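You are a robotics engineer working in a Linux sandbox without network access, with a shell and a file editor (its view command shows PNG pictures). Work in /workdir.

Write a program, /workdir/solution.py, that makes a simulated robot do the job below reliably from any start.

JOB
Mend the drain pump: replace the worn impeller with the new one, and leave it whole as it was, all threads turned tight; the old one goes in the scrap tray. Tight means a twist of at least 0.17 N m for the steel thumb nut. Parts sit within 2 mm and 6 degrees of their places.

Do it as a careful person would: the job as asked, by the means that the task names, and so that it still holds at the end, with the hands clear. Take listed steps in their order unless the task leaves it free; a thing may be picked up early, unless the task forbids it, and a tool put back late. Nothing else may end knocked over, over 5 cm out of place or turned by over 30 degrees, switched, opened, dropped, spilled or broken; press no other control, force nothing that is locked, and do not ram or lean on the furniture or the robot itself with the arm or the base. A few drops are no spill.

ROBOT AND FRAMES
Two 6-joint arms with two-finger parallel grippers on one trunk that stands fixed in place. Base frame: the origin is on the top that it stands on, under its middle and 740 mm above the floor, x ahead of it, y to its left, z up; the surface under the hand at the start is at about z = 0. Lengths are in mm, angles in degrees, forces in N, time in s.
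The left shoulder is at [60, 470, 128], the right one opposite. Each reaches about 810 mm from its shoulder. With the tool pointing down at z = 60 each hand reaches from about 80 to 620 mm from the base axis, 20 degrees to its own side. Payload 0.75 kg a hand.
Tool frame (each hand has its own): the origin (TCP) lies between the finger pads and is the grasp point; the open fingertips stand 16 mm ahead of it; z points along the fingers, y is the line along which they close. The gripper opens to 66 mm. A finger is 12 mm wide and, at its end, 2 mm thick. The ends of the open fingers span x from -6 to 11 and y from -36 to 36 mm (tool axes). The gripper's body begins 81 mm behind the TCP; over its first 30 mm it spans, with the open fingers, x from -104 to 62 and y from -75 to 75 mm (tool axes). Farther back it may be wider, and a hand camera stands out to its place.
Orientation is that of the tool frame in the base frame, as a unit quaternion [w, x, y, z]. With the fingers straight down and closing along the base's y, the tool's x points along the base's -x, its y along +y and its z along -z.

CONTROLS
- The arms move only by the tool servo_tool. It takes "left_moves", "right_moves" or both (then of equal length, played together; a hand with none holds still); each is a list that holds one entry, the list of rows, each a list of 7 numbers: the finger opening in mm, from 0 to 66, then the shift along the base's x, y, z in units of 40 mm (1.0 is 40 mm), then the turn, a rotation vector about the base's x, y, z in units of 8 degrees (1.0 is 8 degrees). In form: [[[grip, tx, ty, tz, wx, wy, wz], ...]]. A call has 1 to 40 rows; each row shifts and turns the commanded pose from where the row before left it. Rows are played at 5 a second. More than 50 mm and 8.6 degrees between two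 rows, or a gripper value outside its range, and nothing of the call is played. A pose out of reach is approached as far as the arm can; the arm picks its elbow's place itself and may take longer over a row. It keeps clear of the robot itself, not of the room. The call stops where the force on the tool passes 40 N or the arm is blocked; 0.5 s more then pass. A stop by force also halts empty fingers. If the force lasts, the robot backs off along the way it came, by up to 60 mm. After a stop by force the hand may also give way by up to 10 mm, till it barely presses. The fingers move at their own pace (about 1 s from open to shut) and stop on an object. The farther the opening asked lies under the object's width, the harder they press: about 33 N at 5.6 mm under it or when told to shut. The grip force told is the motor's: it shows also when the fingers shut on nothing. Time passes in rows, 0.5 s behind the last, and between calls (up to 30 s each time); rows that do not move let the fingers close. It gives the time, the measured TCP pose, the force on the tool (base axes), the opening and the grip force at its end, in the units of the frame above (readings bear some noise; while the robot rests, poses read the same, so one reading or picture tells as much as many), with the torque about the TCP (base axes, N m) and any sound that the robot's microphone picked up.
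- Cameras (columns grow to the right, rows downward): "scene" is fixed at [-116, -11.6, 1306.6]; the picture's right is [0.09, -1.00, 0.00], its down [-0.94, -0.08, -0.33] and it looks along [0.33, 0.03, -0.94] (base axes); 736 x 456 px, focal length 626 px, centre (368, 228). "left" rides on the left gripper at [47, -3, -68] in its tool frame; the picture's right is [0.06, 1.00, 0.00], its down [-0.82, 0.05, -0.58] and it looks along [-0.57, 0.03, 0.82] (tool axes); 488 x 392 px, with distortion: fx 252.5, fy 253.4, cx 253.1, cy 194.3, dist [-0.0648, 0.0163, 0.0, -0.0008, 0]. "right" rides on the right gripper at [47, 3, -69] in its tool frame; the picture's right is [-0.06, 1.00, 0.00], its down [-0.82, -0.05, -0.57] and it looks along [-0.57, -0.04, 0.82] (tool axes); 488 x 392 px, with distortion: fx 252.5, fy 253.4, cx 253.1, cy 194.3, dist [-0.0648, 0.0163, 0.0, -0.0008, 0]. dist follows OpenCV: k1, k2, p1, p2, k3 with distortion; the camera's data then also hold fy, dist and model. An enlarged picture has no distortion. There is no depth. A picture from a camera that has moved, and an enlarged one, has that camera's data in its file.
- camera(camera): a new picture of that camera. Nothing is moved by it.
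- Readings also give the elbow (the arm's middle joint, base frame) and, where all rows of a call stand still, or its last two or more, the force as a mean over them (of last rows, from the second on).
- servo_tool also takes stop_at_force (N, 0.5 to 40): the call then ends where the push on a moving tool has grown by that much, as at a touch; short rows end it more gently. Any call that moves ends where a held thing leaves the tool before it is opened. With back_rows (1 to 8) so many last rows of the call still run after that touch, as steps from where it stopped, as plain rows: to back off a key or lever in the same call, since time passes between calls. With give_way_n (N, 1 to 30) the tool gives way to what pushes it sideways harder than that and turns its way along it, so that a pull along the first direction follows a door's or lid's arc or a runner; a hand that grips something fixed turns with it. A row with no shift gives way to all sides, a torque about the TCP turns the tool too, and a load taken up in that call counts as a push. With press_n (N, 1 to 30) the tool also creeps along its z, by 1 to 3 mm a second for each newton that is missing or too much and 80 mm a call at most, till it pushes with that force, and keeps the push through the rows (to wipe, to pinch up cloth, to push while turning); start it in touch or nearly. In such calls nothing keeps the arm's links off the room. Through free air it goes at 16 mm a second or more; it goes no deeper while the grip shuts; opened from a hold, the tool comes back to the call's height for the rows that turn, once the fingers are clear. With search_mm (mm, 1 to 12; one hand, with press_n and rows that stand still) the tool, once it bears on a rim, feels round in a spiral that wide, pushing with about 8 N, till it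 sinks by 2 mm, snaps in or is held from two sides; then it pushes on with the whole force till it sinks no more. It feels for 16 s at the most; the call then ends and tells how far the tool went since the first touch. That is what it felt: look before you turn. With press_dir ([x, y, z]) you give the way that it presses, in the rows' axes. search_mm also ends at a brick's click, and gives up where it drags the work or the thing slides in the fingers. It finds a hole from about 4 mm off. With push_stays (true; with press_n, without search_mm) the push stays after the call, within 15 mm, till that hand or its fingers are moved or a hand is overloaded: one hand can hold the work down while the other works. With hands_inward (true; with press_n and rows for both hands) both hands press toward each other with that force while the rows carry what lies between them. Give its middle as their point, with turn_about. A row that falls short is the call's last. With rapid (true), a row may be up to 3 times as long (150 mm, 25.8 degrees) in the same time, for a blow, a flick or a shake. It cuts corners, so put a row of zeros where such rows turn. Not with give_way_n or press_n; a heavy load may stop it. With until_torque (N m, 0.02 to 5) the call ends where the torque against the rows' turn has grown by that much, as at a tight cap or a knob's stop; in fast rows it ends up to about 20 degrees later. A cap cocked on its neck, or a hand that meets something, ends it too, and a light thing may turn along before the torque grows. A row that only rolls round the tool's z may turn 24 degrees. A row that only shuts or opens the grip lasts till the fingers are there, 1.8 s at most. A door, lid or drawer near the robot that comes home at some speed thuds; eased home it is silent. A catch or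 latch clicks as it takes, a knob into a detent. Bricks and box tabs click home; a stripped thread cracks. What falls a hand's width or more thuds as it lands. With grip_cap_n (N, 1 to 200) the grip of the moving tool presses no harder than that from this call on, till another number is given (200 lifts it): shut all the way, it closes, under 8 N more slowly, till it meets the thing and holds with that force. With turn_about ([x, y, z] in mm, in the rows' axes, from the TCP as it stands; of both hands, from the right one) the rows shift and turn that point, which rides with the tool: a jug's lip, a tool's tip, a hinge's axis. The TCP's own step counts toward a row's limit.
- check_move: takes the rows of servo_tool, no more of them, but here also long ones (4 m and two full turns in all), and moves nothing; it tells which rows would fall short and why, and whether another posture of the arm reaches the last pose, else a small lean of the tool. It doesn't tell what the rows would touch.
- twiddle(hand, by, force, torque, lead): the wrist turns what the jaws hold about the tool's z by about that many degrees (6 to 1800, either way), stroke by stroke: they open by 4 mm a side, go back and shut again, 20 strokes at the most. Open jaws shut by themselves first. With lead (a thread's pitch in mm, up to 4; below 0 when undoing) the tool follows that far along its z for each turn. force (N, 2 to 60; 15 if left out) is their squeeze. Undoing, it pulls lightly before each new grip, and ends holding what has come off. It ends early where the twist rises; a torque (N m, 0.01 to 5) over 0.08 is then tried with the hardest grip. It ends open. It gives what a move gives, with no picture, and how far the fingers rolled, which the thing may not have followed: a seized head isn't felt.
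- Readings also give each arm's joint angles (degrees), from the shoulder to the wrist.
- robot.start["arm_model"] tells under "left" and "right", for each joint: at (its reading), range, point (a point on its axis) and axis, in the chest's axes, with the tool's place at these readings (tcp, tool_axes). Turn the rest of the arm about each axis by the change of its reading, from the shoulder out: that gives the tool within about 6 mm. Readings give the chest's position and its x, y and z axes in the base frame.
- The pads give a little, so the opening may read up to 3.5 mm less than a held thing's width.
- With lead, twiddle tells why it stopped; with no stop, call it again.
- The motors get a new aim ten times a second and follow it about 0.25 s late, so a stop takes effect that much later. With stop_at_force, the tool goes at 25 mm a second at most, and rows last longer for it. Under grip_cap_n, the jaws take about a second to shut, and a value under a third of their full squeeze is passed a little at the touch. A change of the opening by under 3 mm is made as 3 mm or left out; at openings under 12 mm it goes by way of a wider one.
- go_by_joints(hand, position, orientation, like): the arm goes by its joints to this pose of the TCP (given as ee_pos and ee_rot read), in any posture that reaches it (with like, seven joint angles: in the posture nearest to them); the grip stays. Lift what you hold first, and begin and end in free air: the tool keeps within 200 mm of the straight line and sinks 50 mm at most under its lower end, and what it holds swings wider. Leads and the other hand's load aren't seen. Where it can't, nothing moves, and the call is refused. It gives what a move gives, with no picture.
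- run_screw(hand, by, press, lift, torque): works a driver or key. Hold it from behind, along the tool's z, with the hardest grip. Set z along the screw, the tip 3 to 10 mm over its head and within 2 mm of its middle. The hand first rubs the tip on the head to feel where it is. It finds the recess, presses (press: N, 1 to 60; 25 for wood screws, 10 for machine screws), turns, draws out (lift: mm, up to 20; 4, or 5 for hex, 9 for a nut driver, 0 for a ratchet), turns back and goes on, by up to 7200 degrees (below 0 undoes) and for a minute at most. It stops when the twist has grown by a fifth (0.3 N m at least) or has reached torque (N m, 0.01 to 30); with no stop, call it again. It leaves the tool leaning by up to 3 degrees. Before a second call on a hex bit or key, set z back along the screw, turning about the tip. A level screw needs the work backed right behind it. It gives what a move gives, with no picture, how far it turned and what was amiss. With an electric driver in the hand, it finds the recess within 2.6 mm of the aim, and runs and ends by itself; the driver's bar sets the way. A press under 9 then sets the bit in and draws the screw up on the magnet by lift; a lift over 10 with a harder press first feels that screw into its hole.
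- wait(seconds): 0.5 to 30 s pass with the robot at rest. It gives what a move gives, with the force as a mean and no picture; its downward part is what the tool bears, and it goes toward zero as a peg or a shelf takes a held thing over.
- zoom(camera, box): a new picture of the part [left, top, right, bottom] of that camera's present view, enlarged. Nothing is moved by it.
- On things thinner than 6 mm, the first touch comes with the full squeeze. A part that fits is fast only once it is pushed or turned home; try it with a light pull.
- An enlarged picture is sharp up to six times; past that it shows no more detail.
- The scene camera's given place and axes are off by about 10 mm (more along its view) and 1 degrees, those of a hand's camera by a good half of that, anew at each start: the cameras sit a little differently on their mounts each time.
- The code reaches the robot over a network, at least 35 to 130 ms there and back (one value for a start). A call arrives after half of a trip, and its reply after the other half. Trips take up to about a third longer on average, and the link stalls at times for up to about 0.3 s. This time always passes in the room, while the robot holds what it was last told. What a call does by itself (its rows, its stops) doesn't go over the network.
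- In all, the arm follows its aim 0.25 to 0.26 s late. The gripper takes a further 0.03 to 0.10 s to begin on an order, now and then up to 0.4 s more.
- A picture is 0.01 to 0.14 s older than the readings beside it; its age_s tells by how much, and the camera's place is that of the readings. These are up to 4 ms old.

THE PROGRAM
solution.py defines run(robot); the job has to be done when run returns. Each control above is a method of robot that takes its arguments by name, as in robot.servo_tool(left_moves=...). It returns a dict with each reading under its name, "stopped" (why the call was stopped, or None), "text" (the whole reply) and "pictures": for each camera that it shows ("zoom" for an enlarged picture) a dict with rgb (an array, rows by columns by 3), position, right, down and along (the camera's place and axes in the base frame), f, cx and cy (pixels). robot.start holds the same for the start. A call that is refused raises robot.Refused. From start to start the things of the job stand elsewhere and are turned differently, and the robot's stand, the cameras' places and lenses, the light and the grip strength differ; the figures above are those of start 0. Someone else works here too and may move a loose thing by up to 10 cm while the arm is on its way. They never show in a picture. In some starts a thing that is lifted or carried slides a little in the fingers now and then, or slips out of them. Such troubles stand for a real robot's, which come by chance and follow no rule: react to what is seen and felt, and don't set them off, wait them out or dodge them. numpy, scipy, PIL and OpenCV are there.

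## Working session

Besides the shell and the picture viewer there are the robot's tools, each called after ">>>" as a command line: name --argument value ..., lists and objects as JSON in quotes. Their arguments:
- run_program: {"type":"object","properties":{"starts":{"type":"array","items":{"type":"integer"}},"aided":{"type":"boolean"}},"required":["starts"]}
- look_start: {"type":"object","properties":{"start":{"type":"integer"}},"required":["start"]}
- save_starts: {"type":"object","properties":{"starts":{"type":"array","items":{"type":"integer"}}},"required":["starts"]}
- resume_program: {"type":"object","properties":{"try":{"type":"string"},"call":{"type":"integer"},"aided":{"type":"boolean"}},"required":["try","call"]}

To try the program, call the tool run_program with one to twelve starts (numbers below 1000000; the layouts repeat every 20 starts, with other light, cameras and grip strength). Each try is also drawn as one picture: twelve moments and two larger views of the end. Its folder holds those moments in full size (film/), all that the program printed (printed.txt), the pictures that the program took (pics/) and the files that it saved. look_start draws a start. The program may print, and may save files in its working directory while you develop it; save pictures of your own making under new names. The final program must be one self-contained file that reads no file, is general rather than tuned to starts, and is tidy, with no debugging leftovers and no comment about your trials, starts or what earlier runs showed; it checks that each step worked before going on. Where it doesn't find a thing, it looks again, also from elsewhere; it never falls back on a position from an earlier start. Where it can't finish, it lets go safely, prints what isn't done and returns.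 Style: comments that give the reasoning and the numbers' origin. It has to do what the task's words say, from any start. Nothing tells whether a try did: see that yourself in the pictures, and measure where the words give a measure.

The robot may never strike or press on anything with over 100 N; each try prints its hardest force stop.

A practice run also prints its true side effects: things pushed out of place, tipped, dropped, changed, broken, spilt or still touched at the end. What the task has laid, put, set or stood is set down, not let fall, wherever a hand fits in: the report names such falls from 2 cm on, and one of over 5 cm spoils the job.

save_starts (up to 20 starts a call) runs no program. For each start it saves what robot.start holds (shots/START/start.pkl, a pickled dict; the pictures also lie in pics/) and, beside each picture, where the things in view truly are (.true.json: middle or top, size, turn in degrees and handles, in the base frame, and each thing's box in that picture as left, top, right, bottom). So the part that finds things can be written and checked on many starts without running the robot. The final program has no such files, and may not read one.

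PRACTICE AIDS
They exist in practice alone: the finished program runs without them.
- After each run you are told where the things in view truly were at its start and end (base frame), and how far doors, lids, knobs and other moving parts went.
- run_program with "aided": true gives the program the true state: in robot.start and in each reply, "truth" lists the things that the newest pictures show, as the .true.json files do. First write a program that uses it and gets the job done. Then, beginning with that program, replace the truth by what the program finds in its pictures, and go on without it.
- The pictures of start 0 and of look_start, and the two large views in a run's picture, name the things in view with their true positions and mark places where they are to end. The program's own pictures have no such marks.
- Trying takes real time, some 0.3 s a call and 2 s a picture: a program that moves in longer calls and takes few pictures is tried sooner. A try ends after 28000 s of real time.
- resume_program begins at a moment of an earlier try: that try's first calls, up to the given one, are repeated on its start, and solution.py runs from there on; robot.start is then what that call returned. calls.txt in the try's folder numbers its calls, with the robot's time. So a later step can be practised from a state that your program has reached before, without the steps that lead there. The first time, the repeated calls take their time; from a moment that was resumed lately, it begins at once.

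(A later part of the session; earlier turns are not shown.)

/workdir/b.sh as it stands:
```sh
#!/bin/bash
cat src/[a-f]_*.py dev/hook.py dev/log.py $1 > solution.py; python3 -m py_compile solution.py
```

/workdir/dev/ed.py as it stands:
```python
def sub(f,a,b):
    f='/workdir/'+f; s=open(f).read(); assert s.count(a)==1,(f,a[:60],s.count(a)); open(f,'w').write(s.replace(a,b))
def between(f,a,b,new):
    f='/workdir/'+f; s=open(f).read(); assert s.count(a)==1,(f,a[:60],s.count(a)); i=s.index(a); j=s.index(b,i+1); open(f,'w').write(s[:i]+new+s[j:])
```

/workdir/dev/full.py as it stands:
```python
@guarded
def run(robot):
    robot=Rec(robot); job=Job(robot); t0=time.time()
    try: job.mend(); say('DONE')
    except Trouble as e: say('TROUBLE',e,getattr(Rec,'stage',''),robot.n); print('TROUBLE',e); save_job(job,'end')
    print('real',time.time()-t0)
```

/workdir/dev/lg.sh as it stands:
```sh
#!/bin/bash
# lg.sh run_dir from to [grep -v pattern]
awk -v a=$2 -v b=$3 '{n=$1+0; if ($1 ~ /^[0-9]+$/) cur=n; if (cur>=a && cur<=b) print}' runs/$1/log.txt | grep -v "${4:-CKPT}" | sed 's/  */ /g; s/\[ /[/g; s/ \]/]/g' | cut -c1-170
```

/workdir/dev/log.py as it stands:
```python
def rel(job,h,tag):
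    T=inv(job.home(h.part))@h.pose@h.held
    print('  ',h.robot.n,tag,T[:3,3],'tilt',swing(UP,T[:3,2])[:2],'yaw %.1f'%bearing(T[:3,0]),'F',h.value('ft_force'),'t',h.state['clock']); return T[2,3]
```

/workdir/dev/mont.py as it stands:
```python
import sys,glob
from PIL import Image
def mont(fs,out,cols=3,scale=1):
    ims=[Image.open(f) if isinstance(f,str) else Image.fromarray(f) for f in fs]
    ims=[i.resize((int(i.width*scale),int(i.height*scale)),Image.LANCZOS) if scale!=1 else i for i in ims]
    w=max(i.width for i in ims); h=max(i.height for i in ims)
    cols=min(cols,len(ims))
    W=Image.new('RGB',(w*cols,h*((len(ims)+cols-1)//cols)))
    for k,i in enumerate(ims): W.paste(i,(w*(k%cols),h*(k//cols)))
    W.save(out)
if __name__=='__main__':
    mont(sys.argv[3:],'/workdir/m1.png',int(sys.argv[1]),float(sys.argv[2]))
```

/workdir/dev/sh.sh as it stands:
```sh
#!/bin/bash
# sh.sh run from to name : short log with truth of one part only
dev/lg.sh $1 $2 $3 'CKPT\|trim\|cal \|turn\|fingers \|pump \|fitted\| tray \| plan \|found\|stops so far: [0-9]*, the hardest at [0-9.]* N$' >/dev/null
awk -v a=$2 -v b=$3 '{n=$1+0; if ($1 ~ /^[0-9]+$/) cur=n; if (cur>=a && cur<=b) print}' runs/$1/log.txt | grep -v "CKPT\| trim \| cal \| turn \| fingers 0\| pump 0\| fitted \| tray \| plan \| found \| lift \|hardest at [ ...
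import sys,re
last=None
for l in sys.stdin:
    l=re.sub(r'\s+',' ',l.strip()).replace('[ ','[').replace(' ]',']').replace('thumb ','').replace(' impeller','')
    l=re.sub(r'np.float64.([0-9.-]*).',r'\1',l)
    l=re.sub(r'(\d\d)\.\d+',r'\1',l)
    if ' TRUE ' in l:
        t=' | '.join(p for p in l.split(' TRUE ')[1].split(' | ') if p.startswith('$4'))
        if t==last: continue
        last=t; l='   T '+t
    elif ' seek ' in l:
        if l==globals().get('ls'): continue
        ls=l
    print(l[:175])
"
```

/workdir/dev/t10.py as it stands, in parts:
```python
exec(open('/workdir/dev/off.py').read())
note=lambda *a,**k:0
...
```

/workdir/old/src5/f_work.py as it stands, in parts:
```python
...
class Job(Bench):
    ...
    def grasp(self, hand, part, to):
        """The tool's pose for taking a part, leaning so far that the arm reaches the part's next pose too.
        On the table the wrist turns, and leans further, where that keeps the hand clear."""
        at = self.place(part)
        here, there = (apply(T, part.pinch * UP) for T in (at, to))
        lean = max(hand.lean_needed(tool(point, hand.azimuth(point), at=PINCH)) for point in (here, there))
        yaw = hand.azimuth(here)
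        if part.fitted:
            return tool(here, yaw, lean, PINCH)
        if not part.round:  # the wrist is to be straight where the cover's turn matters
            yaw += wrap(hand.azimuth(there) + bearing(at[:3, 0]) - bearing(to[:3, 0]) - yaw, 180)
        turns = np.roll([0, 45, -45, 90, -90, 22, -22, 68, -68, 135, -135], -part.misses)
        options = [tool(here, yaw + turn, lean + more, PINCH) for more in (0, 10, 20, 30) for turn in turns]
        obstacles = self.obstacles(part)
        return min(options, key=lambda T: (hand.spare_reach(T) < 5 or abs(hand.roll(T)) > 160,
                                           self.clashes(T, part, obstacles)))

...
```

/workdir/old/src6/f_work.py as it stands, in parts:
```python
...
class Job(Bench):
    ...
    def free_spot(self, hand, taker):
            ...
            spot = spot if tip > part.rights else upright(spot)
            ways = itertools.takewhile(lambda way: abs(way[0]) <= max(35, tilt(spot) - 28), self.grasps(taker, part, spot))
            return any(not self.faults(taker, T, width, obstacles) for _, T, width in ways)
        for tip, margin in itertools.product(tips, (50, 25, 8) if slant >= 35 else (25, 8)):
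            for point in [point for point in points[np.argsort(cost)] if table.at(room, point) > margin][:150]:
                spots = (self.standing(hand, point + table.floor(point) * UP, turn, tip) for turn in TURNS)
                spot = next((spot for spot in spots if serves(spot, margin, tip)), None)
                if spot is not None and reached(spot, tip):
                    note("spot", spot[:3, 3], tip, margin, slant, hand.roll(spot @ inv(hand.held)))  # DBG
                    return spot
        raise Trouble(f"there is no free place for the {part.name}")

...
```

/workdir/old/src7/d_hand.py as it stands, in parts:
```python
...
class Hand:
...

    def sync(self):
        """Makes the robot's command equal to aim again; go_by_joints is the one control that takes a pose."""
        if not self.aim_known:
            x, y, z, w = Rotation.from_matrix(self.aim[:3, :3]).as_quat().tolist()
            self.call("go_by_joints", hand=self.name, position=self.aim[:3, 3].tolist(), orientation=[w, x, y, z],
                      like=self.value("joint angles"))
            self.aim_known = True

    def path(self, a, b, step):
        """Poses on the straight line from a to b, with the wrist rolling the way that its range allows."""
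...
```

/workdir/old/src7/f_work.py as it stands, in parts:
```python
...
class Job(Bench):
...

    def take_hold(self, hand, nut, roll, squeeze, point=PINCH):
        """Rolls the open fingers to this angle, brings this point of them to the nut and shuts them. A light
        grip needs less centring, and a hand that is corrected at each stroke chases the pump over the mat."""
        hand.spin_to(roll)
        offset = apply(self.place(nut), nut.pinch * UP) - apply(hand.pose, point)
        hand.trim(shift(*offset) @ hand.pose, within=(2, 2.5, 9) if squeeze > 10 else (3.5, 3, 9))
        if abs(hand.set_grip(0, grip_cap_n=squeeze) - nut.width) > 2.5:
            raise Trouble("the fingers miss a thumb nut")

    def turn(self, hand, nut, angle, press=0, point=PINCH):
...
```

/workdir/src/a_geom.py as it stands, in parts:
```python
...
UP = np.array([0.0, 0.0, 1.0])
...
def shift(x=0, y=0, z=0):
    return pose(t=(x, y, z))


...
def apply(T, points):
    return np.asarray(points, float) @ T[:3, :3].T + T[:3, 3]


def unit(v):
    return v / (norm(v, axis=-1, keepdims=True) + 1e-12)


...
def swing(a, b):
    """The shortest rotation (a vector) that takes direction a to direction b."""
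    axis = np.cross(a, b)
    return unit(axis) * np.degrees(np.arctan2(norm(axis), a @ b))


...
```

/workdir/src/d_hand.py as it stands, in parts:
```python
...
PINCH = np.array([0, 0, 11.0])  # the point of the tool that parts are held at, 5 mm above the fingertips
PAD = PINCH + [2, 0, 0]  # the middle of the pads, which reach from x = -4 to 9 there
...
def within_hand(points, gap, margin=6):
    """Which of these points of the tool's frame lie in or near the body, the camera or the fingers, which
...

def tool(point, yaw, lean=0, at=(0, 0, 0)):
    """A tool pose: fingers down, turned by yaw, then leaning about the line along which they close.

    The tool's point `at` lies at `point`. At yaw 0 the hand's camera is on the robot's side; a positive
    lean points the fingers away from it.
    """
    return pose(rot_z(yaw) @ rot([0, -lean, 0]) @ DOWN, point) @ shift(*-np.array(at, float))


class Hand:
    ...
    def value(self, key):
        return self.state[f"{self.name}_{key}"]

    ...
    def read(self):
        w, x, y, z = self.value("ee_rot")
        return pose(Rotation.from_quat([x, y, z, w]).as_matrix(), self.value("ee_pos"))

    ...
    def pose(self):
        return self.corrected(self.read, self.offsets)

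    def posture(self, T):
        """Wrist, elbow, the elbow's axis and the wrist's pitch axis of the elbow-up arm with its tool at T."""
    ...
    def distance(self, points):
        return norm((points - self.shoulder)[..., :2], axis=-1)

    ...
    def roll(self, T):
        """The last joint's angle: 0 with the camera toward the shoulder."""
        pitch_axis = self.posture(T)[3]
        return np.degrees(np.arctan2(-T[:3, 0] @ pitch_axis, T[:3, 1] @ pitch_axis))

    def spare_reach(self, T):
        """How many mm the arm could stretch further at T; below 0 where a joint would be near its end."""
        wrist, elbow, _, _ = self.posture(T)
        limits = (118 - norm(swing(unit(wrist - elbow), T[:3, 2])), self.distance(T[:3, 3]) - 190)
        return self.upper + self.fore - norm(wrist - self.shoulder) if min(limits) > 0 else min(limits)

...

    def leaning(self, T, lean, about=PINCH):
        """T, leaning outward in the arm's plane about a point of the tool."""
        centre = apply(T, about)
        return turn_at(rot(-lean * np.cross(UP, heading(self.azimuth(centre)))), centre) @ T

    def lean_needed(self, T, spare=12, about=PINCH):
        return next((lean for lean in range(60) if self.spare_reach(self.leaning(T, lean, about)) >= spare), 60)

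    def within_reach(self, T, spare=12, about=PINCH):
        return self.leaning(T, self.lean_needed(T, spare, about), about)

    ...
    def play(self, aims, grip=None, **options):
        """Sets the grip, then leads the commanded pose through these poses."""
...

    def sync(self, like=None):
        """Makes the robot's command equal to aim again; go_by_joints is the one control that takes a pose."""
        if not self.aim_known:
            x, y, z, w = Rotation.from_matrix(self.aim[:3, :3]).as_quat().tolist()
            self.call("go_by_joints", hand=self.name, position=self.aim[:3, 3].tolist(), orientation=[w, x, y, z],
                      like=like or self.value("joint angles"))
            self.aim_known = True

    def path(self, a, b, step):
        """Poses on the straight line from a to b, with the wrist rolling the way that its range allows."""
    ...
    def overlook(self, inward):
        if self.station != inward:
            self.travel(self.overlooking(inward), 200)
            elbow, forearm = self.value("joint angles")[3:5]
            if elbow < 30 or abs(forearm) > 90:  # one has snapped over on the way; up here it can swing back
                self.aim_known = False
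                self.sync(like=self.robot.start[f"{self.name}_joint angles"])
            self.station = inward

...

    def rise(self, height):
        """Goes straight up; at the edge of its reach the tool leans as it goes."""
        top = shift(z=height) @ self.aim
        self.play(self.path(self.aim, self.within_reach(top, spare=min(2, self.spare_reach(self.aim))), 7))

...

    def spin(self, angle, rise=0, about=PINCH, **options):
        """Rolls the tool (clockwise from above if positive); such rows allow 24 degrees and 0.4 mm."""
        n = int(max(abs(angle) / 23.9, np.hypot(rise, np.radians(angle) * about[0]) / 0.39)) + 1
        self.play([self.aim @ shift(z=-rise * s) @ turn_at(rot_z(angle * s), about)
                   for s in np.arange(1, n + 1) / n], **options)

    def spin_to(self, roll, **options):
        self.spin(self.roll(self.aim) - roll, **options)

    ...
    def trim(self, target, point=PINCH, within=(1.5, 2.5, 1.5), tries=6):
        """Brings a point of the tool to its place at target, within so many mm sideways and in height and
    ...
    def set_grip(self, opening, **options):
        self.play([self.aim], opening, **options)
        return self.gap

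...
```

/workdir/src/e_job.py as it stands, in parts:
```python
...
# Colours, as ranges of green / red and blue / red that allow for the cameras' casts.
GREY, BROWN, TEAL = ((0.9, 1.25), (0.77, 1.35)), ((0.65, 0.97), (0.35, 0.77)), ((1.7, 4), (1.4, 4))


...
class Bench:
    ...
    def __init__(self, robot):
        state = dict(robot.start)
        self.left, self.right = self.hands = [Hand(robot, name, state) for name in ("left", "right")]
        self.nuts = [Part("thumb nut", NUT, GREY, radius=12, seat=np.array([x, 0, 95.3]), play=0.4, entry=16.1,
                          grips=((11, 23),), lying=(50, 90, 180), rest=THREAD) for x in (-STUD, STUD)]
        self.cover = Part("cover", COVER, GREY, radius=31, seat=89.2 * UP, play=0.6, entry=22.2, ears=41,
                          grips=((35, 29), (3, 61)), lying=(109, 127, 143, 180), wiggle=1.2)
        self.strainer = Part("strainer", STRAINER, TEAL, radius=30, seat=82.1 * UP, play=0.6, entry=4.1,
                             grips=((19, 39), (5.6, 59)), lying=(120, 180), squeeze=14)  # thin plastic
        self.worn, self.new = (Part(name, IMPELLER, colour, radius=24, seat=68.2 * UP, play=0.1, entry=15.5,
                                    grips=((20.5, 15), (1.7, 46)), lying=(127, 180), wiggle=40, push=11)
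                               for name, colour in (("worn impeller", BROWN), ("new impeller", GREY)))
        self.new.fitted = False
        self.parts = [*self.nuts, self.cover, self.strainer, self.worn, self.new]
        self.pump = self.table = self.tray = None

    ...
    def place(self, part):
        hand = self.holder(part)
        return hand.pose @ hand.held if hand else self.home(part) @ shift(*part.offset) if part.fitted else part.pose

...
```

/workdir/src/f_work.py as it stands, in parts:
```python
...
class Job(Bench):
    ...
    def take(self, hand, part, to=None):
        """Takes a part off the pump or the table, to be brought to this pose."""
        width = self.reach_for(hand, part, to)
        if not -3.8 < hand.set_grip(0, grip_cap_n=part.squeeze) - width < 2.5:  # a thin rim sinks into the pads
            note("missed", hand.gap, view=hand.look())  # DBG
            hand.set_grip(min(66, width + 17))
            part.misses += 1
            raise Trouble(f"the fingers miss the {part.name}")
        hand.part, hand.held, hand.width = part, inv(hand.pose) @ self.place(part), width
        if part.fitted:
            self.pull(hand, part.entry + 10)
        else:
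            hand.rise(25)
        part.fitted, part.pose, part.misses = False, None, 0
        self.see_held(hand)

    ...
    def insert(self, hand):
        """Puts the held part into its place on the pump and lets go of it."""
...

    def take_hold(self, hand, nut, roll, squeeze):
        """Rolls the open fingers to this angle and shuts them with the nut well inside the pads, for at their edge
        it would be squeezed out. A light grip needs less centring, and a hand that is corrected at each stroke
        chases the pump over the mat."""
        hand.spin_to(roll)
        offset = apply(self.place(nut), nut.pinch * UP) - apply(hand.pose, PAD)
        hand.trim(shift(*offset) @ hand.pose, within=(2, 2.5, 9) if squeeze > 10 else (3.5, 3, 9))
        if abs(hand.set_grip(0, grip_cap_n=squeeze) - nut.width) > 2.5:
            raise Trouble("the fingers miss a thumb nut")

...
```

```bash
cd /workdir && dev/sh.sh 037_start22 596 838 nut ' held \|seek [a-z ]* \[[-0-9. ]*\]$\|approached' | cut -c1-170; python3 dev/mont.py 3 0.8 $(ls runs/037_start22/v/*loose.jpg | tail -9)
```

```text
596 976 loose nut 0.77 [256. -127 0.4] [0.18 -0.47 0.69] 0.29
MISHAP 603 the nut has left the fingers do>screw_on>put_on>insert>go>travel>move>play
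   T nut 393 65 103 -44 0 | nut 249 -133 23 46 2
622 1013 seek nut [220 -161 0.] [221 -161 8.09] -1.17 176 93 [(175, 90), (20, 70), (20, 50), (5, 40), (5, 30)]
626 1023 seek nut [221 -161 0.] [221 -162 7.94] -0.75 179 220 [(180, 220), (180, 210), (0, 40), (0, 20), (50, 0)]
626 1023 grasp right 0 147 23 21 33
628 1031 loose nut 0.86 [221 -162 16] [0.07 -0.9 0.2] 179
633 1035 loose nut 0.82 [221 -163 16] [0.65 -0.29 -0.18] 178
   T nut 393 65 103 -44 0 | nut 218 -168 29 -132 179
637 1039 spot [572 -295 14] 100 50 144 100 right True
MISHAP 638 the nut has left the fingers do>screw_on>put_on>fetch>put_down>go>travel>move>play
   T nut 393 65 103 -44 0 | nut 376 -154 13 -77 180
657 1073 seek nut [416 -263 0.] [434 -274 12] -0.36 97 47 [(95, 50)]
664 1087 seek nut [358 -175 0.] [377 -149 9.4] 0.72 1.16 98 [(0, 100), (15, 60), (20, 50), (50, 50), (20, 40)]
668 1099 seek nut [377 -149 0.85] [377 -150 12] 4.07 178 162 [(180, 160), (0, 90), (30, -20)]
668 1099 grasp right 3 175 23 -132 5.16
670 1105 loose nut 0.93 [377 -150 20] [-0.37 0.2 -0.83] 179
673 1108 loose nut 0.79 [378 -150 21] [0.5 -0.51 0.81] 178
   T nut 393 65 103 -44 0 | nut 371 -159 21 -78 178
677 1116 spot [258 -132 20] 140 50 176 102 right True
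680 1126 down 17 [-2.6 0.3 6.5]
681 1127 down 7.54 [-4.4 -5. 22]
683 1132 rolled 26 [-3.9 1.5 15.] [0.5 2.3 -1.54]
   T nut 393 65 103 -44 0 | nut 255 -155 13 119 180
689 1143 seek nut [263 -146 0.] [257 -151 11] 2.91 179 218 [(180, 220), (0, 120), (25, 70), (25, 60), (30, 60)]
689 1143 grasp right 0 140 23 52 40
691 1154 loose nut 0.94 [258 -153 19] [0.94 -1.68 -0.09] 179
[694 servo_tool] stopped in row 1 (right hand): the force on the tool passed its limit at 42 N (the readings are from after the stop); the commanded pose is now the measu
MISHAP 694 the right hand is stopped: stopped in row 1 (right hand): the force on the tool passed its limit at 42 N (the readings are from after the stop); the commanded 
   T nut 393 65 103 -44 0 | nut 265 -151 13 120 180
   T nut 393 65 103 -44 0 | nut 266 -149 13 120 180
713 1190 seek nut [251 -121 0.] [267 -146 10] 2.18 179 123 [(180, 120), (0, 80), (55, 70), (85, 50), (50, 50)]
717 1200 seek nut [267 -146 2.18] [267 -147 12] 3.7 179 245 [(180, 240), (0, 130), (50, 50), (50, 30), (45, 20)]
717 1200 grasp right 4 154 23 72 25
719 1210 loose nut 0.79 [268 -147 18] [0.48 -0.14 -2.59] 178
727 1217 loose nut 0.85 [270 -146 20] [1.92 1.49 1.93] 178
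[729 servo_tool] stopped in row 1 (right hand): the force on the tool passed its limit at 43 N (the readings are from after the stop); the commanded pose is now the measu
MISHAP 729 the right hand is stopped: stopped in row 1 (right hand): the force on the tool passed its limit at 43 N (the readings are from after the stop); the commanded 
   T nut 393 65 103 -44 0 | nut 281 -146 13 120 180
   T nut 393 65 103 -44 0 | nut 281 -145 13 121 180
748 1250 seek nut [266 -116 0.] [283 -142. 10] 1.96 179 129 [(180, 130), (0, 90), (55, 50), (90, 40), (50, 40)]
752 1260 seek nut [283 -142. 1.96] [283 -143 12] 3.8 179 242 [(180, 240), (0, 140), (0, 130), (25, 40), (30, 40)]
752 1260 grasp right 4 154 23 71 25
754 1271 loose nut 0.87 [283 -143 18] [0.48 0.05 -2.93] 178
758 1274 loose nut 0.87 [286 -144 20] [2.57 -0.73 2.4] 178
   T nut 393 65 103 -44 0 | nut 291 -150 27 121 179
768 1283 spot [509 -263 16] 110 50 153 104 right True
771 1291 down 11 [0.8 1.3 1.]
772 1292 down 1.27 [-0.9 -0.8 4.4]
774 1296 rolled 23 [-1. 1.9 8.6] [-2.05 0.29 -4.81]
   T nut 393 65 103 -44 0 | nut 495 -280 12 -21 90
780 1308 seek nut [504 -268 0.] [498 -276 11] -0.4 89 155 [(90, 160), (90, 70), (30, 40), (45, 10), (45, 0)]
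780 1308 grasp right 0 -77 23 -129 25
782 1316 loose nut 0.84 [494 -284 11] [-0.65 0.44 0.23] 88
784 1317 loose nut 0.0
MISHAP 784 the nut is not where it was do>screw_on>put_on>fetch>take>reach_for>see
802 1348 seek nut [500 -270 0.] [499. -274 11] -0.58 89 88 [(90, 90)]
806 1358 seek nut [499. -274 0.] [499 -276 10] -1.66 89 146 [(90, 150), (95, -20)]
806 1358 grasp right 0 -77 23 -129 25
808 1364 loose nut 0.85 [494 -284 11] [-1.59 0.63 1.42] 89
811 1366 loose nut 0.0
MISHAP 811 the nut is not where it was do>screw_on>put_on>fetch>take>reach_for>see
829 1398 seek nut [500 -270 0.] [498 -274 11] 0.31 89 90 [(90, 90)]
833 1408 seek nut [498 -274 0.31] [499 -277 9.63] -2.05 89 143 [(90, 140), (90, 30), (95, -20)]
833 1408 grasp right 0 -77 23 -129 25
835 1414 loose nut 0.85 [495 -284 12] [-1.43 1.03 2.48] 89
838 1416 loose nut 0.0
MISHAP 838 the nut is not where it was do>screw_on>put_on>fetch>take>reach_for>see
TROUBLE the nut is not where it was
real 1807
```

View /workdir/m1.png

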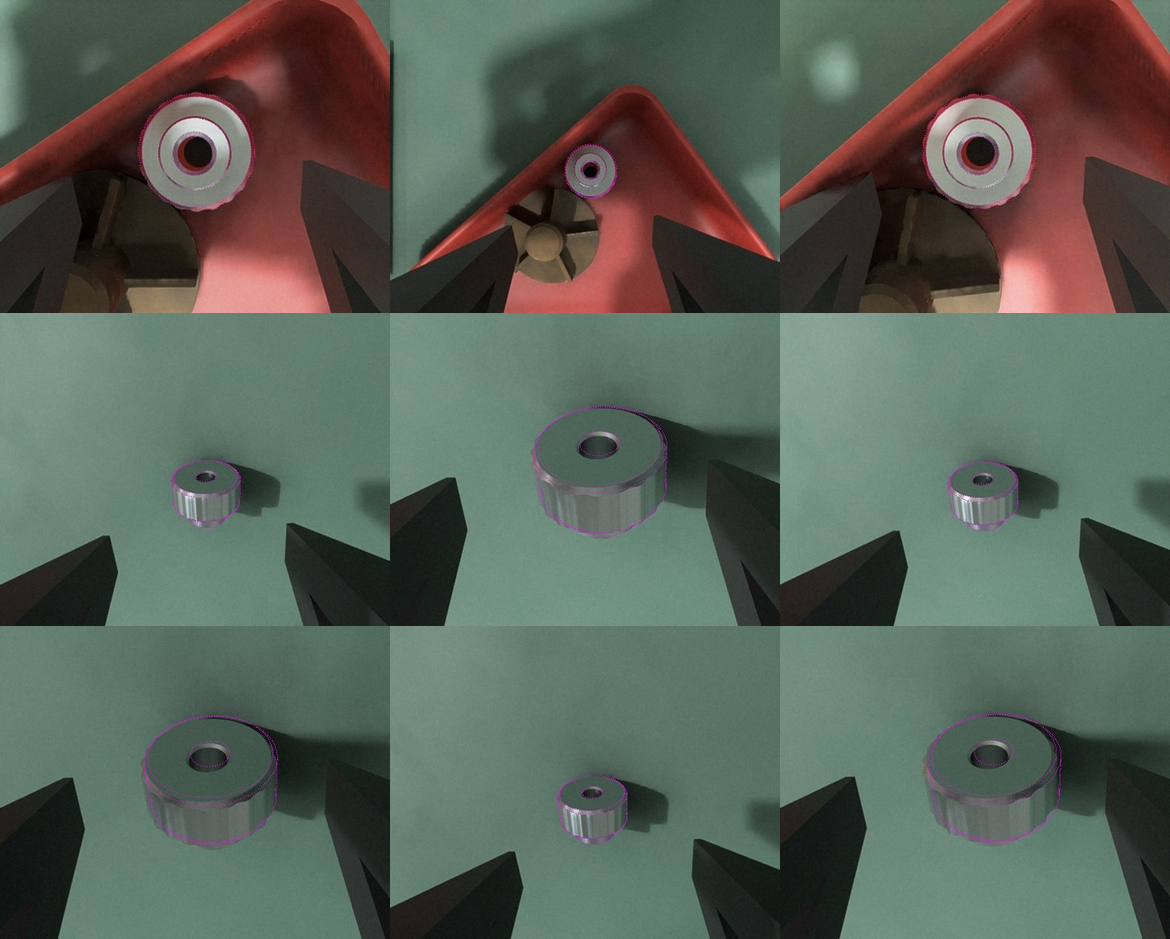

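```bash
cd /workdir && grep -n "within_reach\|lean_needed\|spare_reach\|within_hand" src/*.py | cut -c1-190
```

```text
src/d_hand.py:16:def within_hand(points, gap, margin=6):
src/d_hand.py:117:    def spare_reach(self, T):
src/d_hand.py:126:        return self.spare_reach(T) >= 8 and np.cross(unit(wrist - elbow), T[:3, 2]) @ across > 0.25 and abs(self.roll(T)) < 137
src/d_hand.py:133:    def lean_needed(self, T, spare=12, about=PINCH):
src/d_hand.py:134:        return next((lean for lean in range(60) if self.spare_reach(self.leaning(T, lean, about)) >= spare), 60)
src/d_hand.py:136:    def within_reach(self, T, spare=12, about=PINCH):
src/d_hand.py:137:        return self.leaning(T, self.lean_needed(T, spare, about), about)
src/d_hand.py:153:        return self.within_reach(tool(point, self.azimuth(point) + roll, at=at), about=at)
src/d_hand.py:212:        tops = [self.within_reach(shift(z=max(0, level - apply(T, PINCH)[2])) @ T, spare=8) for T in ends]
src/d_hand.py:243:        self.play(self.path(self.aim, self.within_reach(top, spare=min(2, self.spare_reach(self.aim))), 7))
src/d_hand.py:247:        self.play(self.path(self.aim, self.within_reach(self.aim @ shift(z=-length), min(2, self.spare_reach(self.aim))), 7))
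src/e_job.py:146:        return (within_hand(apply(inv(T), obstacles), min(66, width + 17)).sum() + self.table.near_leaflet(body, 25).sum()
src/f_work.py:18:            least = hand.lean_needed(tool(there, hand.azimuth(there), at=PINCH), 18)
src/f_work.py:32:                if (lift < 4 and not within_hand(near[np.abs(near[:, 1]) > width / 2 + 2], 70, 1).any()
src/f_work.py:33:                        and hand.spare_reach(T @ shift(z=-65)) > -25):  # from where the hand comes
src/f_work.py:41:            lean = max(hand.lean_needed(tool(point, hand.azimuth(point), at=PINCH), 18) for point in points)
src/f_work.py:105:            self.go(hand, hand.within_reach(grasp @ shift(z=-65), 8), grip=min(66, width + 17))
src/f_work.py:113:        near = hand.within_reach(followed() @ shift(z=-20), 8)
src/f_work.py:176:        self.go(hand, hand.within_reach(shift(z=25) @ spot @ inv(hand.held), 3))
src/f_work.py:249:        self.go(hand, hand.within_reach(ready, 2))
```

```bash
cd /workdir && cat > /tmp/e.py <<'E'
import sys; sys.path.insert(0,'/workdir/dev')
from ed import *
D,E,F='src/d_hand.py','src/e_job.py','src/f_work.py'
between(D,'    def spare_reach(','    def leaning(','''    def spare_reach(self, T):
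        """How many mm the arm may stretch further at T; below 0 too where a joint would be near its end. An arm
        that is stretched in full can snap over, so 14 mm are kept for its model's error and for its droop."""
        wrist, elbow, _, _ = self.posture(T)
        limits = (118 - norm(swing(unit(wrist - elbow), T[:3, 2])), self.distance(T[:3, 3]) - 190)
        return self.upper + self.fore - 14 - norm(wrist - self.shoulder) if min(limits) > 0 else min(limits)

    def at_ease(self, T):
        """Whether the arm reaches T with the wrist well bent, and rolled far less than it can be."""
        wrist, elbow, across, _ = self.posture(T)
        bend = np.cross(unit(wrist - elbow), T[:3, 2]) @ across
        return self.spare_reach(T) >= 0 and bend > 0.25 and abs(self.roll(T)) < 137

''')
sub(D,'def lean_needed(self, T, spare=12,','def lean_needed(self, T, spare=4,')
sub(D,'def within_reach(self, T, spare=12,','def within_reach(self, T, spare=0,')
sub(D,'@ T, spare=8) for T in ends]','@ T) for T in ends]')
between(D,'    def rise(self','    def spin(self','''    def withdraw(self, aim):
        """Leads the command straight to this pose; at the edge of its reach the tool leans as it goes."""
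        self.play(self.path(self.aim, self.within_reach(aim, min(-6, self.spare_reach(self.aim))), 7))

    def rise(self, height):
        self.withdraw(shift(z=height) @ self.aim)

    def back_out(self, length):
        self.withdraw(self.aim @ shift(z=-length))

''')
sub(D,'''    def sync(self, like=None):
        """Makes the robot's command equal to aim again; go_by_joints is the one control that takes a pose."""
        if not self.aim_known:
''','''    def sync(self):
        """Makes the robot's command equal to aim again, and undoes it if the elbow has snapped over (it is straight
        at 11 degrees) or the forearm has rolled over; go_by_joints is the one control that takes a pose."""
        elbow, forearm = self.value("joint angles")[3:5]
        astray = elbow < 14 or abs(forearm) > 90 and self.read[2, 3] > 250  # the latter takes room
        if astray or not self.aim_known:
            like = (self.robot.start if astray else self.state)[f"{self.name}_joint angles"]
            if astray: note("astray", elbow, forearm)  # DBG
''')
sub(D,'''like=like or self.value("joint angles"))''','''like=like)''')
between(D,'            elbow, forearm = self.value("joint angles")[3:5]\n            if elbow < 30','            self.station = inward','')
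sub(F,'there), at=PINCH), 18)','there), at=PINCH))')
sub(F,'point), at=PINCH), 18)','point), at=PINCH))')
sub(F,'> -25):  # from','> -40):  # from')
sub(F,'shift(z=-65), 8)','shift(z=-65))')
sub(F,'shift(z=-20), 8)','shift(z=-20))')
sub(F,'inv(hand.held), 3))','inv(hand.held)))')
sub(F,'within_reach(ready, 2)','within_reach(ready, -2)')
between(D,'def within_hand(','def tool(','''def within_hand(points, gap, margin=6):
    """How deep these points of the tool's frame lie within a margin round the body, the camera and the fingers,
    which widen toward the body as their tips' outline does."""
    x, y, z = np.transpose(points)
    back = 16 - z
    depths = ([83 - np.abs(x + 21), 75 - np.abs(y), -81 - z], [52 - np.abs(x - 30), 40 - np.abs(y), -50 - z],
              [x + 2.3 + 0.34 * back, 8.2 + 0.18 * back - x, gap / 2 + 1.6 + 0.48 * back - np.abs(y), back + 3 - margin])
    return np.maximum(0, np.max([np.min(depth, 0) for depth in depths], 0) + margin)


''')
sub(E,'''        return (within_hand(apply(inv(T), obstacles), min(66, width + 17)).sum() + self''','''        return (((within_hand(apply(inv(T), obstacles), min(66, width + 17)) / 4) ** 2).sum() + self''')
sub(E,'''GREY, BROWN, TEAL = ((0.9, 1.25), (0.77, 1.35)), ((0.65, 0.97), (0.35, 0.77)), ((1.7, 4), (1.4, 4))''',
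'''GREY, BROWN, TEAL = ((0.9, 1.25), (0.77, 1.35)), ((0.65, 0.97), (0.35, 0.77)), ((1.7, 4), (1.4, 4))
STEEL = ((0.7, 1.7), (0.7, 1.7))  # it mirrors the mat and the trays''')
sub(E,'NUT, GREY,','NUT, STEEL,')
sub(F,'''- width < 2.5:  # a thin rim sinks into the pads''','''- width < 1.6:  # a thin rim sinks into the pads''')
sub(F,'''        hand.part, hand.held, hand.width = part,''','''        note("gripped", hand.gap - width)  # DBG
        hand.part, hand.held, hand.width = part,''')
between(F,'    def take_hold(','        if abs(hand.set_grip(0, grip_cap_n=squeeze)','''    def take_hold(self, hand, nut, roll, squeeze, point=PINCH):
        """Rolls the open fingers to this angle, brings this point of them to the nut and shuts them. A hand that is
        corrected at each stroke chases the pump over the mat, so a light grip is centred only roughly, unless the
        nut is near the pads' far edge, over which it would be squeezed out."""
        hand.spin_to(roll)
        offset = apply(self.place(nut), nut.pinch * UP) - apply(hand.pose, point)
        roughly = squeeze <= 10 and offset @ hand.pose[:3, 0] > -1.8
        hand.trim(shift(*offset) @ hand.pose, within=(3.5, 3, 9) if roughly else (2, 2.5, 9))
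''')
sub(F,'10, 22)','10, 22, PAD)')
E
python3 /tmp/e.py; grep -n "def sync" -A14 src/d_hand.py; grep -n "def overlook(" -A6 src/d_hand.py; python3 dev/t10.py | cut -c1-70
```

```text
188:    def sync(self):
189-        """Makes the robot's command equal to aim again, and undoes it if the elbow has snapped over (it is straight
190-        at 11 degrees) or the forearm has rolled over; go_by_joints is the one control that takes a pose."""
191-        elbow, forearm = self.value("joint angles")[3:5]
192-        astray = elbow < 14 or abs(forearm) > 90 and self.read[2, 3] > 250  # the latter takes room
193-        if astray or not self.aim_known:
194-            like = (self.robot.start if astray else self.state)[f"{self.name}_joint angles"]
195-            if astray: note("astray", elbow, forearm)  # DBG
196-            x, y, z, w = Rotation.from_matrix(self.aim[:3, :3]).as_quat().tolist()
197-            self.call("go_by_joints", hand=self.name, position=self.aim[:3, 3].tolist(), orientation=[w, x, y, z],
198-                      like=like)
199-            self.aim_known = True
200-
201-    def path(self, a, b, step):
202-        """Poses on the straight line from a to b, with the wrist rolling the way that its range allows."""
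229:    def overlook(self, inward):
230-        if self.station != inward:
231-            self.travel(self.overlooking(inward), 200)
232-            self.station = inward
233-
234-    def park(self):
235-        self.overlook(15)
0 1s Lth Rth Rco Rst Rwo | Lne Rne Rst Rco Lth Rth
1 1s Rth Rth Rco Rst Rwo | Lne Rne Rst Rco Rth Rth
2 1s Lth Rth Lco Lst Lwo Rwo | Lne Lst Lco Lth Rth
3 1s Lth Lth Lco Lst Lwo Rwo | Lne Lst Lco Lth Lth
4 1s Rth Rth Rco Rst Rwo | Lne Rne Rst Rco Rth Rth
5 1s Lth Rth Rco Rst Rwo | Lne Rne Rst Rco Lth Rth
6 1s Lth Lth Lco Lst Lwo Rwo | Lne Lst Lco Lth Lth
7 1s Rth Rth Rco Rst Rwo | Lne Rne Rst Rco Rth Rth
8 1s Lth Lth Lco Lst Rwo | Lne Lst Lco Lth Lth
9 2s Lth Lth Lco Lst Lwo Rwo | Lne Lst Lco Lth Lth
10 1s Rth Rth Rco Rst Rwo | Lne Rne/7 Rst Rco Rth Rth
11 1s Lth Lth Lco Lst Lwo Rwo | Lne Lst Lco Lth Lth
12 1s Lth Lth Lco Lst Lwo Rwo | Lne Lst Lco Lth Lth
13 1s Rth Rth Rco Rst Rwo | Lne Rne Rst Rco Rth Rth
14 1s Lth Lth Lco Lst Rwo | Lne Lst Lco Lth Lth
15 1s Lth Rth Rco Rst Rwo | Lne Rne Rst Rco Lth Rth
16 1s Lth Rth Lco Lst Lwo Rwo | Lne Lst Lco Lth Rth
17 1s Lth Rth Lco Lst Lwo Rwo | Lne Lst Lco Lth Rth
18 1s Lth Lth Lco Lst Lwo Rwo | Lne Lst Lco Lth Lth
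19 1s Lth Lth Lco Lst Lwo Rwo | Lne Lst Lco Lth Lth
```

```bash
cd /workdir && ./b.sh dev/full.py; cp -r src old/src9
```

```text
(no output)
```

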